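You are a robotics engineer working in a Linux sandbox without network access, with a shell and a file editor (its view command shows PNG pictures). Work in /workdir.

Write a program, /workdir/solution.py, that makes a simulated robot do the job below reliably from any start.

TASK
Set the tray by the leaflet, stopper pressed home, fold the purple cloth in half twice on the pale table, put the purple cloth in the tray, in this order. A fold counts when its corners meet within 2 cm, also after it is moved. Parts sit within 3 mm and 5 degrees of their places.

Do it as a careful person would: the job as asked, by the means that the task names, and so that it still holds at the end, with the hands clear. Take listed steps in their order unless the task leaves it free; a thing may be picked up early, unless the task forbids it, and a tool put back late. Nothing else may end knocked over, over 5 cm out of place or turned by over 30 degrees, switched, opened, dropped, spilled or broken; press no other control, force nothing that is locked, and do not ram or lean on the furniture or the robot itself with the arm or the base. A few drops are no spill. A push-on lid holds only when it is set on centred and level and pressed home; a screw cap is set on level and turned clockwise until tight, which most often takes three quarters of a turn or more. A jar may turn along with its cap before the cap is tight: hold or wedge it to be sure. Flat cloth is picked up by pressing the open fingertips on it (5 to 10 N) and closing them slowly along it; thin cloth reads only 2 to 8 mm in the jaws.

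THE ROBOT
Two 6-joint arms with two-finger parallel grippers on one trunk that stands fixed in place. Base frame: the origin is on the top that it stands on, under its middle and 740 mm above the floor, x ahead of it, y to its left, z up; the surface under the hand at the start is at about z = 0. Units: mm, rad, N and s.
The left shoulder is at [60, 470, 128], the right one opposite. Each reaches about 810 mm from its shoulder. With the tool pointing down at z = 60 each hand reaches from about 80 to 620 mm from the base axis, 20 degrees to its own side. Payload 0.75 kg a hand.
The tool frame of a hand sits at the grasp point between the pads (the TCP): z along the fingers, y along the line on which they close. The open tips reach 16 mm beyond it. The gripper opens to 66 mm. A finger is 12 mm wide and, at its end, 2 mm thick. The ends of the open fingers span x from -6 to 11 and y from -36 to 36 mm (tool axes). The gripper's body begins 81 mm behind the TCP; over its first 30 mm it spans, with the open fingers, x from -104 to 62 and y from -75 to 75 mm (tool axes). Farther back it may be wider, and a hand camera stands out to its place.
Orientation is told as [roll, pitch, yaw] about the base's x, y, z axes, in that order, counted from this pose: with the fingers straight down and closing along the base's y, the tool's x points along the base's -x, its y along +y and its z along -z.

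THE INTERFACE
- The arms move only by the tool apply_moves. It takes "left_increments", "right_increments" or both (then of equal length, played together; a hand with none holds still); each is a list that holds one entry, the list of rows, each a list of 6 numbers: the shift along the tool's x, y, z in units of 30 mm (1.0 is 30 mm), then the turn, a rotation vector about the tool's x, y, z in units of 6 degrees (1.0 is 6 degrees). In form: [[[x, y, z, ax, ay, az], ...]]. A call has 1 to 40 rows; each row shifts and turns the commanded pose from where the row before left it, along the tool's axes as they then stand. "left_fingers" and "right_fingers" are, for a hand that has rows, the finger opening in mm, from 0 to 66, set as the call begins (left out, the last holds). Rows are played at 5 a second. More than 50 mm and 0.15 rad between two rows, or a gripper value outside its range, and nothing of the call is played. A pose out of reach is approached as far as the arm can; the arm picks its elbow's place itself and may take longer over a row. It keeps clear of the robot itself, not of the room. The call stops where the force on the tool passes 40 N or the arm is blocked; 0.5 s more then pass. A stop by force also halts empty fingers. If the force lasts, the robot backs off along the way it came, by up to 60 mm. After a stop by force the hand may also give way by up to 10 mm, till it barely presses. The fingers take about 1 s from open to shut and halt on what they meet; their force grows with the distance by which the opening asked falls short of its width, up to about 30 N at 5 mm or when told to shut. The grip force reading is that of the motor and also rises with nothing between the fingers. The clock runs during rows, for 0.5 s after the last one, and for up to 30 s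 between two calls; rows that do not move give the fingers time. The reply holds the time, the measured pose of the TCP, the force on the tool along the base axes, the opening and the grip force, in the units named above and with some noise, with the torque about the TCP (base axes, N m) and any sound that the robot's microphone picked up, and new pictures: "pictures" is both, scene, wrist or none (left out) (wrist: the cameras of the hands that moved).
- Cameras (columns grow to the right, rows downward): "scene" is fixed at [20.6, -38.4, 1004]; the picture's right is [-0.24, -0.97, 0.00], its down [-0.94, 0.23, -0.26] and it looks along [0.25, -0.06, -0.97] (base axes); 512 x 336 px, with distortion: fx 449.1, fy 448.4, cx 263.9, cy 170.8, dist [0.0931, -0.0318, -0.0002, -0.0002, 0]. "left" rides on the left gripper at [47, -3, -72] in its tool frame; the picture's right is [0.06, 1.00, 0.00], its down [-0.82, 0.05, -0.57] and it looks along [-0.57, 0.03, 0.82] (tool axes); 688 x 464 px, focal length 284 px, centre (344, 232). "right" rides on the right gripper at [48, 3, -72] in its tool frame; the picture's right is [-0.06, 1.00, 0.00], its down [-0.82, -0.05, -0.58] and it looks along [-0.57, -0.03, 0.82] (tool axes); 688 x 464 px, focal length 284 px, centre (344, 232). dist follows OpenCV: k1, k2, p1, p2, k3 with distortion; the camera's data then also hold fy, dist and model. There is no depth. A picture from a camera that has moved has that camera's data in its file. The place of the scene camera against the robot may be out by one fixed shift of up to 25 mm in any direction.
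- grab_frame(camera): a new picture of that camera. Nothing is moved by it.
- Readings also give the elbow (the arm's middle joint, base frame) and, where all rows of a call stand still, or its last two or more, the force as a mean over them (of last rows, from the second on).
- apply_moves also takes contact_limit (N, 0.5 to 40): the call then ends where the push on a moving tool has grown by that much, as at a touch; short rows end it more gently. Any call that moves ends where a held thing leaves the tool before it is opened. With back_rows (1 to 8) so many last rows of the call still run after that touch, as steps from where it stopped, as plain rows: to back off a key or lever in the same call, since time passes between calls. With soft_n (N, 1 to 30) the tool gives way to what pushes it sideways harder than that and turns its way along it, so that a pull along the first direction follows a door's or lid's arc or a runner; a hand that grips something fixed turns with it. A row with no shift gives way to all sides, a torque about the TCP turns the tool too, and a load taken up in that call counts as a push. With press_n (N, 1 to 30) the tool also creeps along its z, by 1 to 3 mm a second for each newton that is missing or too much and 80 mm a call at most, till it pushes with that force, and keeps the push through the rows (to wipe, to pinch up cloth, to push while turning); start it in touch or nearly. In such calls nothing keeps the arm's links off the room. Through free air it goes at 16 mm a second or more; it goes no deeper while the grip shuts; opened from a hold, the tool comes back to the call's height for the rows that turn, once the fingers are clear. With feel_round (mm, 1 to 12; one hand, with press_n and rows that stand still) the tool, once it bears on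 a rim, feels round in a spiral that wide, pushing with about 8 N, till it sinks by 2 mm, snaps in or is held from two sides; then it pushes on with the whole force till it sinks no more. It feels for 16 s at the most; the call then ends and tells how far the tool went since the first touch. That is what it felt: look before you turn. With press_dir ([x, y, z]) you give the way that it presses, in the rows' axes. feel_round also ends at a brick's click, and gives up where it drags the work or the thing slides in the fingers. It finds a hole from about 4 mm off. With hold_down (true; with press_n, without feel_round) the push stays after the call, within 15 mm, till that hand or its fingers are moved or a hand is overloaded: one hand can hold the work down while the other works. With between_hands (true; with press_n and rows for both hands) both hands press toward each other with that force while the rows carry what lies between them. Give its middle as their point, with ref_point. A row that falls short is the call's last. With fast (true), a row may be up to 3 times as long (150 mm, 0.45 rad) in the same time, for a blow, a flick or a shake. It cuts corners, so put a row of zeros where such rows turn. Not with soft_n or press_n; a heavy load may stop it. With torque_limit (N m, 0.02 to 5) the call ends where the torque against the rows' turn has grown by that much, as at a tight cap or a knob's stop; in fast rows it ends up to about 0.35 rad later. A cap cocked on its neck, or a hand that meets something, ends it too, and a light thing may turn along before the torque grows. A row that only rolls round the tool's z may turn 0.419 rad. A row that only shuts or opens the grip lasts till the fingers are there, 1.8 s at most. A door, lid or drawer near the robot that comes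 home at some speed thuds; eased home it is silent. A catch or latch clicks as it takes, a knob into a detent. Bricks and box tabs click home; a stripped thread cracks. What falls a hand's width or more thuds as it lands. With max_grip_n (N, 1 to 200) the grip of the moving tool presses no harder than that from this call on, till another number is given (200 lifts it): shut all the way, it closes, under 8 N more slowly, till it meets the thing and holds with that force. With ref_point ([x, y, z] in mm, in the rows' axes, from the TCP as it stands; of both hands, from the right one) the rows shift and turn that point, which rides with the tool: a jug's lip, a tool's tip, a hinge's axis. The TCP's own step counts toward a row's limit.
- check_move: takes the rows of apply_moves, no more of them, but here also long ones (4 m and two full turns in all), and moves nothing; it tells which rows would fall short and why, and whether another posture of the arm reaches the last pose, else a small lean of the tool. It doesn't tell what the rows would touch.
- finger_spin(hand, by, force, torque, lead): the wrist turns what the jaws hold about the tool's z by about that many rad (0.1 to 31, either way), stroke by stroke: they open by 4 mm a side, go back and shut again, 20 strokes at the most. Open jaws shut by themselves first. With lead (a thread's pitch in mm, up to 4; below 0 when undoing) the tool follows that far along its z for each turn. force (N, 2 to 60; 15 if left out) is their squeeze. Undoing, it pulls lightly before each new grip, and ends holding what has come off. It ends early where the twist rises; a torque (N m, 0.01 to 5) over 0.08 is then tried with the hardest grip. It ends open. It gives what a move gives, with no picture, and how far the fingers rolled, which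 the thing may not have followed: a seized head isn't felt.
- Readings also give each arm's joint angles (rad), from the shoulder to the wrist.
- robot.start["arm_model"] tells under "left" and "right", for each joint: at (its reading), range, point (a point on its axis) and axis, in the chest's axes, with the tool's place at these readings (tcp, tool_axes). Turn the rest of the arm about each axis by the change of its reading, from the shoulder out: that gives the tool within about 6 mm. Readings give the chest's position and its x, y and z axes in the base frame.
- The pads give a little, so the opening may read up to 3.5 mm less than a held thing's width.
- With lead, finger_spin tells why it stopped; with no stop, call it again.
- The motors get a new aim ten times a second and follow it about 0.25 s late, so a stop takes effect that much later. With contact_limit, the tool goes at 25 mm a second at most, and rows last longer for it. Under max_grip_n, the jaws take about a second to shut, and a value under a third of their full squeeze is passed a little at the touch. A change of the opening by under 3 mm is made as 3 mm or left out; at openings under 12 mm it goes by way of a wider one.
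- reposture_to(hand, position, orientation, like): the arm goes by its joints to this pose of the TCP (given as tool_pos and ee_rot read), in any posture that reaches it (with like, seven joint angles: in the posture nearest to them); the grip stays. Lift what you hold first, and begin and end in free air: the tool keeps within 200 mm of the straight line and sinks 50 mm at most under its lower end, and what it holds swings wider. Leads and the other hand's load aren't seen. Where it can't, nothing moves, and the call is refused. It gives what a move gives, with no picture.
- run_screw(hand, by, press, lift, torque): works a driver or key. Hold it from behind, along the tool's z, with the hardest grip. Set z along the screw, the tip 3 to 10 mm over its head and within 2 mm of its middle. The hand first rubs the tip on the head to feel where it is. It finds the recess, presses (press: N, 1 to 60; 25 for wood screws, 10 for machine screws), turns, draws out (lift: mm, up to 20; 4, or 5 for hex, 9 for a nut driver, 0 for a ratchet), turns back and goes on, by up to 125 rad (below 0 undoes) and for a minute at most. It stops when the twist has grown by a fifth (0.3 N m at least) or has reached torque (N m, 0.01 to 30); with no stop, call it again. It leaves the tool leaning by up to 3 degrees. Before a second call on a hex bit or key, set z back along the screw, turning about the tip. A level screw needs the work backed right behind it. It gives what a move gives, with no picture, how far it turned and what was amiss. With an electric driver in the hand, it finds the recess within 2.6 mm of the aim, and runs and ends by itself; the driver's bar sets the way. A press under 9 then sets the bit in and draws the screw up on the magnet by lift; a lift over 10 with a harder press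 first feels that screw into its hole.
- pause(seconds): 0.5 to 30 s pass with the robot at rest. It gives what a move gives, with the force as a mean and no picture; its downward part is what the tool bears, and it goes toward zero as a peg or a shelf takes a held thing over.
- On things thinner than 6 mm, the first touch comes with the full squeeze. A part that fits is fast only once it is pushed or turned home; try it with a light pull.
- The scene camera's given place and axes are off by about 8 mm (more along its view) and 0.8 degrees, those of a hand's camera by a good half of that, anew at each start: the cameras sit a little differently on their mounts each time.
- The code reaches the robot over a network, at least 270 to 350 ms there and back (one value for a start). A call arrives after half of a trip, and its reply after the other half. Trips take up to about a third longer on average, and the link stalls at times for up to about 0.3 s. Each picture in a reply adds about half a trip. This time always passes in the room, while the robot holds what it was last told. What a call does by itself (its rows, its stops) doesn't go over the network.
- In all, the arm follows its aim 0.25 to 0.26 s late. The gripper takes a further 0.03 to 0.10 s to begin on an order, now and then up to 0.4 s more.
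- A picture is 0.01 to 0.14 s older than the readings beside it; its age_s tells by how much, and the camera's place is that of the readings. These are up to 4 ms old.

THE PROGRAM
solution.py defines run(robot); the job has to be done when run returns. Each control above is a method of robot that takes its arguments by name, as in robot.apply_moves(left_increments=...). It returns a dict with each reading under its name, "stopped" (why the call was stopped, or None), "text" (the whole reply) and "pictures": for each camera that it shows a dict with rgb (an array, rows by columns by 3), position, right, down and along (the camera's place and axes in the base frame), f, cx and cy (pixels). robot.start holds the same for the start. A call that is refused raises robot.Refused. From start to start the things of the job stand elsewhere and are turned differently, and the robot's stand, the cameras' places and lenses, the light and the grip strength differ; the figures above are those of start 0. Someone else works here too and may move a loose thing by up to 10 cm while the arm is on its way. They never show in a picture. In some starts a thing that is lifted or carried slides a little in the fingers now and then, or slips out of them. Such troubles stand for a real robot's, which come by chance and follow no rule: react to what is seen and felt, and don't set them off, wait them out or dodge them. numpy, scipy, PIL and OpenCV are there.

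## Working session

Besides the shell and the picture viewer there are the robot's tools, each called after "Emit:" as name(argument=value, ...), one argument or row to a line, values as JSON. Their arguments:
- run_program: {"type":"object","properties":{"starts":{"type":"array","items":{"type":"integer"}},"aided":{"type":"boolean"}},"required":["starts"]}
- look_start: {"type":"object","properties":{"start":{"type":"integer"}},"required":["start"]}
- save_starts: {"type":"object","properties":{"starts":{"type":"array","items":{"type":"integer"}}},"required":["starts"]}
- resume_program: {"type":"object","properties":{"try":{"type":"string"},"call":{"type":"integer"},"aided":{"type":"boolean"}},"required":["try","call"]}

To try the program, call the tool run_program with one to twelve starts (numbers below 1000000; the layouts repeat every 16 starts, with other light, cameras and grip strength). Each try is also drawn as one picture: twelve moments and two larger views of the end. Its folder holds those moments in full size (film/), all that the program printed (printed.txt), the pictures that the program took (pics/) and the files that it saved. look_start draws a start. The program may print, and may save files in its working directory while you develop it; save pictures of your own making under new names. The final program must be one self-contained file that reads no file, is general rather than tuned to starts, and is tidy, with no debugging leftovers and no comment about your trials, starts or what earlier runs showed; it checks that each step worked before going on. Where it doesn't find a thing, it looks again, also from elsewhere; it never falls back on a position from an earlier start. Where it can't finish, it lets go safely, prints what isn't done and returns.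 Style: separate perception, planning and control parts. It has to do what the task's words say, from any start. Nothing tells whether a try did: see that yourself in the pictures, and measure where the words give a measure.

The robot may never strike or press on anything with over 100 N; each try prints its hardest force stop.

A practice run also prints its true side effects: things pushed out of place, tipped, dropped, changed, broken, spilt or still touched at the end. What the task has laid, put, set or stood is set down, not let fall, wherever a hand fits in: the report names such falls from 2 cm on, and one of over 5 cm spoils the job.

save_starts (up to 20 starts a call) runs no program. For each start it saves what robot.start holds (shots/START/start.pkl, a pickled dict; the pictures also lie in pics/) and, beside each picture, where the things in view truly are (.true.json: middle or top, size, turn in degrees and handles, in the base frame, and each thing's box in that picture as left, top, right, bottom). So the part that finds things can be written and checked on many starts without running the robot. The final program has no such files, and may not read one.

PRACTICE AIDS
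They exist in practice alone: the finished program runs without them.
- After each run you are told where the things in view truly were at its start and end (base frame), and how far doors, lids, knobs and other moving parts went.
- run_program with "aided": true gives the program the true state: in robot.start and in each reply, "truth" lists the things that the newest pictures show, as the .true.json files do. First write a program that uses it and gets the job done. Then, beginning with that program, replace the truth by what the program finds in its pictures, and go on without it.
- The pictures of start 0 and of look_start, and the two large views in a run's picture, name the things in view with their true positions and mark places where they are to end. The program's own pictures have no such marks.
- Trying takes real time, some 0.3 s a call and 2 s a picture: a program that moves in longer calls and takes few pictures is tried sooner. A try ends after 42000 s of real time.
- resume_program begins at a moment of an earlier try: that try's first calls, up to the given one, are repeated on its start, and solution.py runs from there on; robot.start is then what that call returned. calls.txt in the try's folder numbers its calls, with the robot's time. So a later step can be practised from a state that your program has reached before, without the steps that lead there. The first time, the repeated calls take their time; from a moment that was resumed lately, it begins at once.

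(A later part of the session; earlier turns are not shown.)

```bash
cd /workdir; ls dev | tr '\n' ' '
```

```text
_m.py b1.py b2.py b3.py b4.py ba0.py ba1.py bench.py c1.py c2.py c3.py col.py collect.py common.py counter dc1.py dc2.py dc3.py dc4.py dry.py dryc.py dx.py e1.py e10.py e11.py e12.py e12b.py e13.py e13b.py e14.py e15.py e2.py e3.py e4.py e5.py e6.py e7.py e8.py e9.py ears.py ed.py ev.py f1.py f2.py f3.py f4.py f5.py f6.py f7.py g1.py g2.py g3.py g4.py g5.py g6.py g7.py g8.py g9.py h1.py hm.py hts.py i1.py i2.py i3.py i4.py i5.py i6.py i7.py j1.py j2.py j3.py j4.py j5.py j6.py k0.py l.sh lay.py lib.py pic.py pst.py r1.py s2.py src_041 src_090 src_104 sumr.py t1.py t10.py t11.py t12.py t13.py t14.py t2.py t3.py t4.py t5.py t6.py t7.py t8.py t9.py ta.py tb.py tl.py trays.py variants.txt wrap.py x1.py x10.py x11.py x11a.py x12.py x13.py x14.py x15.py x2.py x3.py x4.py x5.py x6.py x7.py x8.py x9.py y1.py 
```

```bash
cd /workdir && for r in 08[3-9] 09 10; do grep -h -E " (TIP|bent|grabbed|stroked) " runs/${r}*/log.txt 2>/dev/null | grep -v stroked | cut -d' ' -f3- | awk '/^TIP/{t=$0} /^grabbed/{g=$2} /^bent/{print t, "grab", g, $0}'; done; cat dev/lay.py | head -40
```

```text
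TIP [-16.6 -0.1 15.9] true [-17.0 3.7 20.0] miss 0.419 shadows ([-2.8 -2.5 0.0] [-10.7 -3.5 0.0]) grab 1.2 bent 1.2 [272 103 83] [-0.6 -0.7 -0.5] cloth (331 -133 2) (95 -117 1) (80 146 1) (280 116 92) open 0.78 top 92
TIP [-11.1 4.7 9.7] [-14.8 6.3 12.0] grab 1.2 bent [-9.8 6.7 11.0]
TIP [-14.5 1.4 16.7] [-13.9 -1.1 19.0] grab 1.2 bent [1.6 -0.4 6.0]
TIP [-8.2 0.8 14.7] [-11.8 1.1 18.0] grab 1.1 bent [-3.2 1.8 13.0]
TIP [-13.8 -5.9 13.1] [-17.8 -5.8 17.0] grab 1.3 bent [-2.3 -4.5 9.0]
TIP [-11.4 -6.7 10.7] [-8.6 -10.0 12.0] grab 1.3 bent [2.0 -9.8 7.0]
TIP [-7.9 -0.2 11.1] [-12.1 -0.3 15.0] grab 1.5 bent [-5.8 0.5 10.0]
TIP [-8.5 -9.3 10.8] [-5.5 -9.8 9.0] grab 1.4 bent [-7.6 -10.4 1.0]
TIP [-14.4 1.1 12.8] [-16.0 0.6 14.0] grab 1.3 bent [-10.3 0.7 15.0]
TIP [-12.1 -6.3 11.4] [-12.7 0.8 1.0] grab 1.6 bent [-14.1 0.7 1.0]
TIP [-10.2 -5.3 13.8] [-12.4 -11.8 14.0] grab 1.4 bent [8.8 -10.7 9.0]
TIP [-11.7 -1.7 15.1] [-15.8 1.2 14.0] grab 1 bent [-7.5 -2.1 11.0]
TIP [-7.3 2.0 14.6] [-7.1 1.2 1.0] grab 1.3 bent [2.8 0.9 16.0]
TIP [-15.0 -6.4 10.9] [-12.5 -4.4 10.0] grab 1.7 bent [-4.8 -3.2 8.0]
TIP [-16.3 -5.3 14.0] [-19.4 -10.2 14.0] grab 1.4 bent [-6.5 -14.0 14.0]
TIP [-13.7 -5.9 15.5] [-17.2 -11.9 13.0] grab 1.4 bent [-5.2 -12.2 18.0]
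TIP [-14.3 -6.0 13.0] [-9.4 -7.1 15.0] grab 0.8 bent [-3.4 -10.9 12.0]
TIP [-19.3 2.0 13.0] [-28.7 5.2 19.0] grab 1.6 bent [-13.9 6.3 12.0]
TIP [-12.3 0.9 13.0] [-19.3 1.5 17.0] grab 1.2 bent [-10.7 0.8 14.0]
TIP [-18.5 -2.8 15.8] [-9.7 -1.1 19.0] grab 1 bent [-0.5 -0.3 17.0]
TIP [-13.7 1.1 11.5] [-12.0 -4.7 14.0] grab 1.4 bent [-4.2 -5.3 8.0]
TIP [-14.9 2.8 11.8] [-8.4 3.4 17.0] grab 1.1 bent [2.9 5.1 11.0]
TIP [-21.3 1.4 26.1] [-18.6 1.4 27.0] grab 1.5 bent [-8.0 0.1 19.0]
import glob,re,numpy as np,sys
C=lambda l:np.array([[int(v) for v in m] for m in re.findall(r'\((-?\d+) (-?\d+) (-?\d+)\)',l)])
B=lambda s:[[float(x) for x in b.split()] for b in re.findall(r'\[([-\d. ]+)\]',s)]
for d in sorted(glob.glob('/workdir/runs/*')):
    try: L=open(d+'/log.txt').read().split('\n')
    except: continue
    if d.split('/')[-1]<sys.argv[1]: continue
    under=d.split('/')[-1]>=sys.argv[2]
    for i,l in enumerate(L):
        w=l.split()
        if len(w)>3 and w[2]=='hung' and w[3]=='1' and 'cloth' in l:
            o=C([x for x in L[:i] if ' overview ' in x][-1]); flap=list(np.argsort(o[:,0])[2:]); free=list(np.argsort(o[:,0])[:2]); side=-np.sign(B(l)[0][1]-o[:,1].mean())
            if under: flap,free=free,flap
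        if len(w)>3 and w[2]=='laid' and w[3]=='2' and 'cloth' in l:
            try: s=C([x for x in L[:i] if ' overview ' in x][-1]); c=C([x for x in L[i:i+12] if ' overview ' in x][0]); flap
            except: continue
            flap.sort(key=lambda k:-s[k,0]); free.sort(key=lambda k:-s[k,0]); order=[flap[0],free[0],free[1],flap[1]]
            h=C([x for x in L[:i] if ' hung 2' in x][-1])
            f=lambda c,k,s=1:''.join('%4d'%v for v in s*(c[order,k]-c[:,k].mean()*(k<2 or c[:,2].min()>30)))
            if np.ptp(c[:,0])<30: print('%-8s@%-4s hung z'%(d.split('/')[-1].replace('_start','s'),w[0]),f(h,2),'| laid x',f(C(l),0),'| x',f(c,0),' y',f(c,1,side),' z',f(c,2))
```

```bash
cd /workdir; diff -r src dev/src_104 && echo same; cat dev/x12.py; cat dev/x15.py; cat dev/dry.py | head -80
```

```text
same
def find_tip(w, hand, corner):
    arm, outward = w.arms[hand], corner.bisector + np.pi
    yaw = pinch_pose(w.room, arm, corner.point - 17 * along(outward), outward + np.pi / 2)[1]
    views = [w.crew.look(hand, leaning(w.room, arm, at(corner.point - inward * along(outward) - behind * along(yaw), 40), hand_axes(yaw)), opening=FULL_OPEN)
             for inward, behind in ((115, -20), (52, -20))]
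    origins = np.array([v.camera.p for v in views])
    shadows = np.array([at(TopView([v], 0.0).tip(along(outward), corner.point), 0) for v in views]); rays = unit(shadows - origins)
    P = np.eye(3) - rays[:, :, None] * rays[:, None]; tip = np.linalg.solve(P.sum(0), np.einsum("nij,nj->i", P, origins))
    c = corners(); true = c[np.argmin(np.linalg.norm(c[:, :2] - corner.point, axis=1))]
    R = np.array([at(along(outward), 0), at(along(outward + np.pi / 2), 0), UP]); o = at(corner.point, 0)
    say("TIP", R @ (tip - o), "true", R @ (true - o), "miss", np.linalg.norm(P[0] @ (tip - origins[0])), "shadows", [R @ (s - o) for s in shadows])
    return tip
def bend_back(w, hand, corner, tip, angle=1.1):
    arm, outward = w.arms[hand], corner.bisector + np.pi
    xy = tip[:2] - (16 + (tip[:2] - corner.point) @ along(outward)) * along(outward)
    axes = pinch_pose(w.room, arm, xy, outward + np.pi / 2)[0].R
    foot = at(xy, max(tip[2] - 11, 3))
    w.crew.travel(hand, tips_at(foot + 30 * UP, axes), opening=36); w.rig.settle({hand: tips_at(foot + 30 * UP, axes)}, 1.0, 2)
    w.rig.move({hand: tips_at(foot, axes)}, step=10); say("down", arm.tips - foot)
    w.rig.fingers({hand: 0}, rows=2); w.rig.fingers({hand: 0}, rows=2); say("grabbed", arm.opening, arm.grip, arm.tips, cl()); keep(w.rig.look(hand), "ear")
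    def pose(out, up, tilt): return leaning(w.room, arm, foot + at(out * along(outward), up), tilting(outward, tilt) @ axes)
    w.rig.move({hand: [pose(-10, 25, 0.4), pose(-62, 80, angle)]}, step=10, rest=2); say("bent", arm.opening, arm.tips, arm.pose.R[:, 2], cl()); keep(w.rig.look(hand), "ear")
    w.rig.move({hand: [pose(-15, 35, 0.7), pose(2, 2, 0.6)]}, step=10)
    w.rig.fingers({hand: 14}, rows=2); keep(w.rig.look(hand), "ear")
    w.rig.move({hand: backed_off(arm.pose, 50)}, step=15); say("fixed", cl())
def treat(w, top, far):
    for hand, c in ear_points(top, far).items():
        gap = top.gap(c.point); say("EAR", hand, gap)
        if gap > 8:
            w.stroke_out(hand, c, gap); tip = find_tip(w, hand, c)
            if tip[2] > 7: bend_back(w, hand, c, tip); find_tip(w, hand, c)
def lay(w, width, way):
    x, y = w.centre; start, end = ((85, x + 100) if way > 0 else (x + 165, x - 100))
    both(w, [at((w.arms["left"].tips[0], y), 70), at((x, y), 290)], width, 20, 1)
    both(w, sweeping_path(np.array([start, y]), np.array([end, y]), CLOTH - 42, 8) + [at((end + 18 * way, y), 6)], width, 15); say("laid", 0)
    w.stroke_down(HANDS, np.pi * (way < 0))
def job(crew, w):
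    top = w.overview(); treat(w, top, 1)
    top = w.overview(); lay(w, grab(w, top, 1), -1)
    top = w.overview(); treat(w, top, 1)
    top = w.overview(); top.opened
def run(robot):
    state(robot, {1062: ("082_start102", job)})
def job2(crew, w):
    top = w.overview(); sheet = top.strip; hand = closed_side(w.room); crew.park(OTHER[hand])
    for end in (1, -1):
        corner = sheet.point(end * sheet.size[0] / 2, -SIDE[hand] * sheet.size[1] / 2); out = sheet.yaw + np.arctan2(-SIDE[hand], end)
        say("top", (top.tip(along(out), corner) - corner) @ along(out))
        for d in (200, 130, -20):
            view = crew.look(hand, leaning(w.room, w.arms[hand], at(corner - d * along(out), 32), hand_axes(out)), opening=FULL_OPEN)
            t = TopView([view], 0.0); xy = corner; show_top(t, "Tsh", [corner], box=(int(xy[0]) - 90, int(xy[0]) + 90, int(xy[1]) - 90, int(xy[1]) + 90))
            say("HEIGHT", end, d, height_by_shadow(view, corner, out), (t.tip(along(out), corner, 70) - corner) @ along(out), cl())
def run(robot):
    state(robot, {1006: ("090_start147", job2)})
exec(open('/workdir/dev/lib.py').read())
import json, traceback
os.chdir('/tmp')
def keep(v, tag=""): return v
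quiet = len(sys.argv) > 2
_say = say; DEV['echo'] = 1
def say(*a):
    if not quiet or a[0] == "plan" and a[1] in sys.argv[2]: _say(*a)
def truth(k):
    T = {}
    for c in ("scene", "left", "right"):
        for t in json.load(open(f'/workdir/shots/{k}/pics/000_{c}.true.json'))["things"]: T[t["name"]] = t
    return T
def fake_heap(t, h):
    H = Heap.__new__(Heap); c = np.array(t["corners"])[:, :2]; g = lattice(np.arange(0, 700, 8.), np.arange(-400, 700, 8.))
    d = np.array([cv2.pointPolygonTest(c.astype(np.float32), tuple(map(float, p)), True) for p in g]); H.base = g[d > 0]
    H.tree = cKDTree(np.concatenate([at_level(g[(d > 0) & (10 + 1.3 * d > z)], z) for z in np.arange(3., h, 8)])); return H
def fake_crew(k):
    T = truth(k); crew = Crew(Mock(k)); L = T["leaflet"]; sl = -np.tan(np.radians(L["yaw"] + 90))
    room = crew.room = Room(Leaflet(L["centre"][0] - 96 - sl * L["centre"][1], sl))
    t = T["compress tray"]; room.tray = Slab((300, 210, 22), np.array(t["centre"][:2]), np.radians(t["yaw"]))
    if "small board" in T: t = T["small board"]; room.board = Slab((120, 220, 8), np.array(t["centre"][:2]), np.radians(t["yaw"]))
    room.cloth = fake_heap(T["purple cloth"], 80)
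    if "yellow t-shirt" in T: room.shirt = fake_heap(T["yellow t-shirt"], 125)
    for s, pl in RINGS.items(): room.parts[s] = Part.resting(s, room.tray.point(*pl), 8); room.parts[s].support = .7
    for s in SEATS:
        t = T.get(NAMES[s.name]); 
        if t: a = np.radians(t["tilt"]); room.parts[s] = Part(s, np.array(t["centre"]), at(np.sin(a) * along(np.radians(t["yaw"])), np.cos(a)), .7)
    return crew, T
if __name__ == "__main__":
    def refit(views, part, reach=8): return replace(part, support=.7)
    refit_upright = refit
    def held_part(view, guess): return replace(guess, support=.7)
    TrayWork.note_parts = TrayWork.note_part = TrayWork.look_again = lambda *a, **k: None
    _take = TrayWork.take
    def take(s, hand, part, grasp):
        m = s.rig.robot; m.width = grasp.width - 1.5; return _take(s, hand, part, grasp)
    TrayWork.take = take
    _pd = Crew.press_down; Crew.press_down = lambda s, h, p, lag, d=0: _pd(s, h, p.shifted(2.3 * UP), lag, 0) * 0
    _am = Mock.apply_moves
    def am(s, **kw):
        for h in HANDS:
            if kw.get(h + "_fingers") == 0: kw[h + "_fingers"] = getattr(s, "width", 2)
        return _am(s, **kw)
    Mock.apply_moves = am
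    for k in eval(sys.argv[1]):
        crew, T = fake_crew(k); print("== layout", k); t0 = time.time()
        try:
            for p in SURVEY + SECOND_SURVEY + SURVEY[:1]:
                crew.look_round([p])
                for a in crew.arms.values():
                    g = crew.room.clearance(a.pose.apply(hand_points(66))).min()
                    if g < 15: print("survey gap", p, g)
            w = TrayWork(crew, []); crew.map_room = lambda v: None
            def mc(part): print("  move cloth"); crew.room.cloth = fake_heap(dict(corners=[[300, -50, 0], [400, -50, 0], [400, -150, 0], [300, -150, 0]]), 60)
            w.set_tray(mc); w.confirm()
            print("  ok rows", crew.rig.robot.rows, "t %.0f" % (time.time() - t0))
        except Exception as e: print("  EXC", repr(e), [f.name + ":" + str(f.lineno) for f in traceback.extract_tb(e.__traceback__)][1:])
```

```bash
cd /workdir && head -22 runs/104_start165/log.txt | cut -c1-260; grep -n -B6 "hands would meet" runs/104_start164/log.txt runs/104_start167/log.txt | cut -c1-250
```

```text
9 t=29 cal True Leaflet(foot=np.float64(528.0), slant=np.float64(0.010000000000000231)) 404 [0.8 2.4]
9 t=29 found flask [236 308 17.8] tilt 90 sup 0.73 | err [2.4 -0.6 -0.2] 90
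9 t=29 found stopper [308 184 18.6] tilt 2 sup 0.70 | err [1.7 -0.5 -2.4] 0
9 t=29 found bowl [448 -67 21.1] tilt 0 sup 0.60 | err [0.5 -2.5 0.1] 0
9 t=29 plan flask (left -1.87 36 False -1.74 [0.0 0.0 -1.0] [130 -100 17.7] 1.57)
13 t=73 seen left flask [236 308 18.0] tilt 92 sup 0.75 | err [1.8 -0.8 0.0] 90 last 0.736
19 t=83 gripped [-0.6 -0.3 -0.3] 34.6 33.6
20 t=85 held [-1.3 0.3 6.7] [-0.4 0.0 6.3] 0.738
22 t=95 held [-0.1 0.0 0.4] [0.0 0.0 -0.2] 0.73
26 t=102 lowered [-2.1 -1.3 -4.7] [0.6 -13.4 8.4] 34.6
27 t=102 pressedlook [1.5 0.2 -2.6] 0.67
33 t=115 check flask [127 -103 18.0] tilt 89 sup 0.74 | err [-0.4 0.9 0.0] 90 [-240 422 -26.0]
33 t=115 plan flask (right -2.83 36 False 0.849 [0.5 0.5 -0.7] [130 -40 36] 0)
37 t=138 seen right flask [128 -103 17.7] tilt 90 sup 0.72 | err [0.6 0.9 -0.3] 90 last 0.723
43 t=148 gripped [0.8 -0.8 -0.3] 34.4 33.1
44 t=150 held [2.4 -0.0 0.8] [-0.4 0.0 -0.4] 0.658
47 t=162 held [-0.1 -0.1 0.2] [0.1 -0.0 0.1] 0.638
51 t=168 lowered [0.9 1.5 -3.7] [5.5 7.1 10.8] 34.4
52 t=168 pressedlook [0.0 0.1 0.0] 0.639
58 t=180 check flask [130 -38 36] tilt 0 sup 0.68 | err [0.3 0.1 0.0] 0 [-236 487 -8.0]
58 t=180 plan flask (right -0.242 36 False 1.31 [0.0 0.0 -1.0] [366 -525 44] 0)
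60 t=189 seen right flask [131 -38 36] tilt 0 sup 0.69 | err [1.2 0.3 0.0] 0 last 0.703
runs/104_start164/log.txt-167-362 t=1027 angles [112 96]
runs/104_start164/log.txt-168-362 t=1027 line left 299 cloth (179 45 1) (263 68 1) (246 272 68) (238 146 18) open 0.31 top 68
runs/104_start164/log.txt-169-362 t=1027 hem [1.4 -2.0 -4.0 -3.5 -2.6 -3.7 -6.2 -9.0 -12.5 -16.0 -19.4] [-12.7]
runs/104_start164/log.txt-170-368 t=1042 pinch (right) 40 (([0.0 1.4 4.2] 15.9)) 7.8 (3.8) (2)
runs/104_start164/log.txt-171-369 t=1046 holding ((left 2 33.4) (right 2 7.7))
runs/104_start164/log.txt-172-370 t=1054 holding ((left 2 32.7) (right 2 6.9))
runs/104_start164/log.txt:173:372 t=1058 SETBACK the hands would meet
--
runs/104_start167/log.txt-106-277 t=732 angles [94 77]
runs/104_start167/log.txt-107-277 t=732 line right 300 cloth (228 8 4) (298 -62 18) (223 -312 53) (229 -216 9) open 0.28 top 65
runs/104_start167/log.txt-108-277 t=732 hem [-1.5 -3.4 -6.0 -8.9 -12.4 -15.7 -18.9 -21.8 -25.0 -28.0 -31] [-3.8]
runs/104_start167/log.txt-109-285 t=750 pinch (left) 40 (([0.1 0.4 0.7] 7.7)) 8 (3.5) (2.3)
runs/104_start167/log.txt-110-286 t=754 holding ((right 1.6 33.1) (left 2.3 32.6))
runs/104_start167/log.txt-111-287 t=762 holding ((right 1.6 32.9) (left 2.3 33.1))
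runs/104_start167/log.txt:112:289 t=766 SETBACK the hands would meet
```

```bash
cd /workdir && sed -n 22,60p runs/104_start165/log.txt | cut -c1-200; sed -n 272,283p src/75_cloth_work.py; cat dev/lib.py; cat dev/dc2.py
```

```text
60 t=189 seen right flask [131 -38 36] tilt 0 sup 0.69 | err [1.2 0.3 0.0] 0 last 0.703
67 t=200 gripped [1.7 0.6 -1.0] 33.7 32.4
68 t=202 held [0.2 -0.6 4.0] [-0.6 -0.0 0.0] 0.621
71 t=213 seat small ring [366 -524 10.0] tilt 0 sup 0.71 [-0.6 0.7 -3.0]
72 t=215 held [0.8 0.0 -0.7] [0.2 0.0 -0.0] 0.672
74 t=218 rim 6 [0.0 -0.2 6.6] 2.5
75 t=220 rim 3 [-0.8 -0.1 4.0] 3.8
76 t=221 lowered [0.4 -0.0 -0.4] [1.9 -0.7 11.9] 33.7
77 t=221 pressedlook [0.3 0.1 -0.6] 0.669
82 t=230 check flask [367 -524 41] tilt 0 sup 0.73 | err [-3.0 -1.6 -3.0] 0 [1.2 0.3 -0.0]
82 t=230 plan stopper (left -0.625 25 False -1.05 [0.0 -0.0 -1.0] [130 -40 11.0] 0)
86 t=240 seen left stopper [307 184 19.1] tilt 0 sup 0.69 | err [0.9 -0.5 -1.9] 0 last 0.681
93 t=251 gripped [0.3 0.3 -1.5] 23.1 33.2
94 t=252 held [-0.3 0.2 1.6] [-1.2 0.0 0.0] 0.51
96 t=258 held [-0.6 -0.2 0.4] [1.0 0.0 -0.0] 0.588
99 t=262 lowered [0.3 0.7 -3.5] [1.7 -1.9 10.1] 23.1
100 t=262 pressedlook [0.8 -0.0 -0.9] 0.579
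106 t=275 check stopper [130 -39 11.0] tilt 0 sup 0.55 | err [0.3 -0.9 0.0] 0 [-237 485 -67]
106 t=275 plan stopper (right -0.738 25 False -4.19 [0.0 0.0 -1.0] [367 -524 78] 0)
109 t=290 seen right stopper [130 -38 11.0] tilt 0 sup 0.32 | err [46 57 0.0] 180 last 0.0594
127 t=353 found stopper [84 -95 11.0] tilt 180 sup 0.56 | err [0.1 0.4 0.0] 180
127 t=353 found bowl [448 -67 21.1] tilt 0 sup 0.59 | err [0.6 -2.3 0.1] 0
127 t=353 plan stopper (left -4.44 25 False -2.36 [-0.5 -0.5 -0.7] [130 40 12.3] 1.57)
130 t=385 seen left stopper [84 -95 11.0] tilt 180 sup 0.51 | err [-0.4 -0.1 0.0] 180 last 0.523
135 t=394 gripped [-0.0 -1.0 1.2] 23.2 32.4
136 t=396 held [2.3 0.2 -1.3] [1.0 -0.0 -1.0] 0.665
136 t=396 SETBACK there is no room to put the stopper down
159 t=469 found stopper [84 -95 11.0] tilt 180 sup 0.57 | err [0.5 0.3 0.0] 180
159 t=469 found bowl [448 -67 21.4] tilt 1 sup 0.58 | err [1.3 -2.3 0.4] 0
159 t=469 plan stopper (left -4.44 25 False -2.36 [-0.5 -0.5 -0.7] [130 40 12.3] 1.57)
162 t=505 seen left stopper [83 -96 11.0] tilt 180 sup 0.52 | err [0.1 -0.8 -0.0] 180 last 0.53
168 t=515 gripped [-0.8 -0.5 0.3] 23.2 33
169 t=516 held [2.0 0.1 -1.7] [1.0 -0.0 -1.0] 0.658
169 t=516 SETBACK there is no room to put the stopper down
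192 t=590 found stopper [85 -95 11.0] tilt 180 sup 0.53 | err [0.5 0.6 0.0] 180
192 t=590 found bowl [447 -68 21.1] tilt 0 sup 0.62 | err [0.3 -2.6 0.1] 0
192 t=590 plan stopper (left -4.44 25 False -2.36 [-0.5 -0.5 -0.7] [130 40 12.3] 1.57)
195 t=624 seen left stopper [85 -97 11.0] tilt 180 sup 0.51 | err [0.1 -0.7 0.0] 180 last 0.495
200 t=632 gripped [-0.5 0.1 0.3] 23.2 33.1
        self.crew.park(OTHER[taker])
        self.take(taker, grip)
        return taker

    def lay_diagonal(self, hand, ahead):
        """Lays the cloth that is held near two opposite corners down ahead (1) or back (-1).

        Frees one hand. Returns a view and the tip that the cloth trails, a corner between those two.
        """
        other, side, (x, y) = OTHER[hand], SIDE[hand], self.centre
        width = dist(self.arms[hand].tips, self.arms[other].tips)
        lanes = {hand: y + side * width / 2, other: y - side * width / 2}
import glob, pickle, sys
exec("".join(open(f).read() for f in sorted(glob.glob('/workdir/src/[0-8]*.py'))))
def load_views(run):
    out = []
    for d in pickle.load(open(f'/workdir/runs/{run}/views.pkl', 'rb')):
        v = View(d['hand'], cv2.imread(f"/workdir/runs/{run}/{d['name']}.png")[:, :, ::-1].copy(), d['f'], d['centre'], Pose(*d['camera']), Pose(*d['tool']), d['q'], d['opening'], d.get('cast', (0., 0.)))
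        v.name, v.truth, v.clock = d['name'], d['truth'], d['clock']; out.append(v)
    return out
def circle3(c, r, z, n=40): return np.array([[c[0] + r * np.cos(a), c[1] + r * np.sin(a), z] for a in np.linspace(0, 6.283, n)])
def rect3(t, z, key='centre'):
    a = np.radians(t['yaw']); u, w = along(a) * t['size'][0] / 2, along(a + np.pi / 2) * t['size'][1] / 2; c = np.array(t[key][:2])
    return np.array([at(c + i * u + j * w, z) for i, j in ((1, 1), (1, -1), (-1, -1), (-1, 1), (1, 1))])
def draw(v, curves, S=2, gamma=0.8, colour=(0, 255, 0)):
    im = (255 * (cv2.resize(v.rgb[:, :, ::-1], None, fx=S, fy=S, interpolation=cv2.INTER_CUBIC) / 255.) ** gamma).astype(np.uint8)
    for c in curves:
        p = (v.project(c) + .5) * S - .5
        if len(p) == 1: cv2.circle(im, tuple(np.round(p[0]).astype(int)), 2, colour, -1)
        else: cv2.polylines(im, [np.round(p * 16).astype(np.int32)], False, colour, 1, cv2.LINE_AA, 4)
    return im
def recal(run):
    """views of a run, with poses from a fresh calibration on its survey"""
    st = pickle.load(open("/workdir/shots/0/start.pkl", "rb")); arms = {h: Arm(h, st) for h in HANDS}; vs = load_views(run); f = f"/workdir/runs/{run}/recal.pkl"
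    if not os.path.exists(f):
        sv = [v for v in vs if "survey" in v.name]
        cal = Calibration(sv, {h: a.chain for h, a in arms.items()}, {h: [v.tool.inverse() @ v.camera for v in sv if v.hand == h][0] for h in HANDS}); cal.solve()
        pickle.dump(({h: (cal.result(h)[0], cal.result(h)[1].p, cal.result(h)[1].R) for h in HANDS}, cal.points), open(f, "wb"))
    c, pts = pickle.load(open(f, "rb"))
    for v in vs: v.tool = arms[v.hand].chain.forward(v.q + c[v.hand][0]); v.camera = v.tool @ Pose(*c[v.hand][1:])
    return vs, pts
def crop(v, P, half=45, S=5, curves=(), gamma=0.8):
    im = np.pad(draw(v, curves, S, gamma), ((half * S,) * 2, (half * S,) * 2, (0, 0))); c = np.clip(v.project(P), 0, (687, 463)).astype(int) * S
    return im[c[1]:c[1] + 2 * half * S, c[0]:c[0] + 2 * half * S]
def sheet(ims, cols, name="v/a.png"):
    ims = list(ims) + [0 * ims[0]] * (-len(ims) % cols); cv2.imwrite("/workdir/" + name, np.vstack([np.hstack(ims[i:i + cols]) for i in range(0, len(ims), cols)]))
class Mock:
    """kinematic stand-in: follows rows exactly, shows the start pictures"""
    class Refused(Exception): pass
    def __init__(s, k=0):
        s.start = pickle.load(open(f"/workdir/shots/{k}/start.pkl", "rb")); s.arms = {h: Arm(h, s.start) for h in HANDS}; s.state = dict(s.start, text="", stopped=None)
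        s.cmd = {h: a.chain.forward(a.command) for h, a in s.arms.items()}; s.rows = 0
    def apply_moves(s, **kw):
        for h, a in s.arms.items():
            for r in kw.get(h + "_increments", [[]])[0]:
                r = np.array(r); assert np.linalg.norm(r[:3]) * 30 <= 50 and np.linalg.norm(r[3:]) * np.radians(6) <= .15
                s.cmd[h] = s.cmd[h] @ Pose(r[:3] * 30, turn(r[3:] * np.radians(6))); s.rows += 1
                q = a.chain.inverse(s.cmd[h]); sag, fr = a.lag(q); a.q = np.clip(a.q, q - sag - fr, q - sag + fr)
            p = a.chain.forward(a.q); s.state[h + "_tool_pos"] = p.p; s.state[h + "_ee_rot"] = Rotation.from_matrix(p.R @ TOOL_DOWN).as_euler("xyz")
            s.state[h + "_joint angles"] = np.insert(a.q, 2, 0); s.state[h + "_opening"] = max(2.0, kw.get(h + "_fingers", s.state[h + "_opening"]))
        return dict(s.state)
    def grab_frame(s, camera): return dict(s.state)
    def pause(s, seconds): return dict(s.state)
exec(open('/workdir/dev/dryc.py').read())
def standing_tip(views, corner): return at(corner.point + 14 * along(corner.bisector), 15)
def height_by_shadow(*a): return 3
def job(cw):
    cw.spread(cw.wide_view())
    for way in (-1, -1, 1, 1):
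        top = cw.overview()
        if way == cw.laid == -1 or way == cw.laid == 1:
            for h, c in top.free_corners(cw.laid).items(): cw.straighten(h, c, 35)
            top = cw.overview()
        cw.fold(top, top.opened, 0, way)
    cw.first_fold(); cw.second_fold(); cw.put_in_tray(lambda: None)
each(job)
```

```bash
cd /workdir && cat dev/dryc.py; sed -n 366,374p runs/104_start164/calls.txt | cut -c1-300;  sed -n 285,291p runs/104_start167/calls.txt | cut -c1-300
```

```text
import sys; __name__ = "x"
exec(open('/workdir/dev/dry.py').read())
def show_top(*a, **k): pass
def scene(*a): pass
_TV = TopView
def fake_top(poly):
    t = _TV.__new__(_TV); m = np.zeros(_TV.SIZE, np.uint8); cv2.fillPoly(m, [(np.array(poly) - _TV.CORNER)[:, ::-1].astype(np.int32)], 1)
    t.cloth = m > 0; t.bare = ~t.cloth; t.depth = ndimage.distance_transform_edt(t.cloth) - ndimage.distance_transform_edt(t.bare); t.outline = max(cv2.findContours(m, 0, 1)[0], key=len)[:, 0, ::-1] + _TV.CORNER; return t
POLY = [None]; LEN = [355, 1]; WEAVE = [np.pi / 4]; RNG = np.random.default_rng(1)
def TopView(views, level=0, d=0): return fake_top(POLY[0])
DEV["clock"] = 0
def wrapm(name, after=None, before=None):
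    f = getattr(ClothWork, name)
    def g(s, *a, **k):
        before and before(s, *a, **k); r = f(s, *a, **k); after and after(s, *a, **k); return r
    setattr(ClothWork, name, g)
def box(c, u, v, yaw=0.0): s = Slab((0, 0, 0), np.array(c, float), yaw); return [s.point(a * u, b * v) for a, b in QUADRANTS]
def a1(s, paths, *a, **k):
    h = list(paths)[0]; y = s.centre[1]
    if len(paths) == 1 and abs(paths[h][-1][2] - 50) < 1: p = s.arms[h].tips[:2]; d = SIDE[h]; L = LEN[0]; POLY[0] = p + np.array([(0, 0), (70, (70 - L) * d), (0, -L * d), (-70, (70 - L) * d)] if LEN[1] else [(0, 0), (40, (90 - L) * d), (22, -L * d), (-22, -L * d), (-40, (90 - L) * d)])
    if len(paths) == 2 and abs(paths[h][-1][2] - 20) < 1: e = paths[h][-1][0]; w = LEN[0] / 2 + 38; POLY[0] = [(e, y + w), (e - max(w, 200) * np.sign(e - 250), y), (e, y - w)]; WEAVE[0] = -SIDE[h] * np.sign(e - 250) * np.pi / 4
_TV.weave = lambda s, p, r: (np.pi / 2 if r > 100 else WEAVE[0]) + RNG.uniform(-.05, .05)
def a3(s, folds, width, way=1):
    d = plan_drape(s.room, folds, way); d.end = d.path[-1][:2]; u = along(d.way); n = (120, 73, 73)[folds]
    POLY[0] = box(d.end + ((60, 27, 36)[folds] - n) * u, *((120, 145), (145, 73), (73, 73))[folds], RNG.uniform(-.08, .08))
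def a4(s, *a): b = s.room.compartment; POLY[0] = box(b.centre, 73, 73, b.yaw)
def a5(s, *a): s.arms["right"].opening = 3.8
wrapm("carry", a1); wrapm("drape", a3); wrapm("stow", a4); wrapm("scoop", a5)
def hands_gap(crew):
    a, b = (crew.arms[h].pose.apply(hand_points(crew.arms[h].opening)) for h in HANDS); return cKDTree(a).query(b)[0].min()
def watch(crew):
    send = crew.rig._send; worst = [999, 999]
    def f(rows, fingers=None, **o):
        n = len(next(iter(rows.values())))
        for k in range(n):
            r = send({h: v[k:k + 1] for h, v in rows.items()}, fingers, **o)
            if k % 2 == 0 or k == n - 1:
                c = culprit(crew); g = hands_gap(crew), c[0]
                for i in (0, 1):
                    if g[i] < worst[i]: worst[i] = round(g[i]); worst.append((i, [q.name for q in traceback.extract_stack() if q.name not in ("g", "f", "move", "each", "<module>", "job", "fold_and_stow")] + [c[1:]]))
        return r
    crew.rig._send = f; return worst
def ready(k):
    crew, T = fake_crew(k); w = TrayWork.__new__(TrayWork); w.room = crew.room
    for s in SEATS: crew.room.parts[s] = w.home(s)
    POLY[0] = np.array(T["purple cloth"]["corners"])[:, :2]; crew.park(*HANDS); crew.room.cloth = None; return crew
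def each(job):
  for k in eval(sys.argv[1]):
    try:
        crew = ready(k); worst = watch(crew); cw = ClothWork(crew); r = job(cw)
        print(k, "ok", r, cw.centre, crew.rig.robot.rows, worst[:2], [[w[1] for w in worst[2:] if w[0] == i][-1] for i in (0, 1) if worst[i] < (22, 8)[i]])
    except Exception as e: print(k, "EXC", repr(e), [f.name + ":" + str(f.lineno) for f in traceback.extract_tb(e.__traceback__) if f.name != "g"][2:])
def culprit(crew):
    r = crew.room; out = []
    for h, a in crew.arms.items():
        P = a.pose.apply(hand_points(a.opening))
        d = dict(table=a.pose.apply(HAND_BODY)[:, 2].min() - 8, pole=(np.hypot(P[:, 0], P[:, 1]) - np.where(P[:, 2] < 110, 48, 28)).min(), leaf=r.leaflet.distance(P).min(), tray=np.maximum(r.tray.distance(P), -r.compartment.aside(P)).min(), parts=min(p.distance(P).min() for p in r.parts.values()), board=r.board.distance(P).min() if r.board else 999, shirt=r.shirt.distance(P).min() if r.shirt else 999)
        k = min(d, key=d.get); out.append((d[k], h, k, a.tips.round()))
    return min(out, key=lambda o: o[0])
366 1034.2 s apply_moves
367 1040.2 s apply_moves
368 1042.0 s apply_moves
369 1046.3 s apply_moves
370 1054.0 s apply_moves
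371 1056.0 s apply_moves
372 1057.8 s apply_moves
373 1059.6 s apply_moves
374 1063.1 s apply_moves
285 750.1 s apply_moves
286 754.4 s apply_moves
287 762.3 s apply_moves
288 764.1 s apply_moves
289 766.0 s apply_moves
290 767.8 s apply_moves
291 772.1 s apply_moves
```

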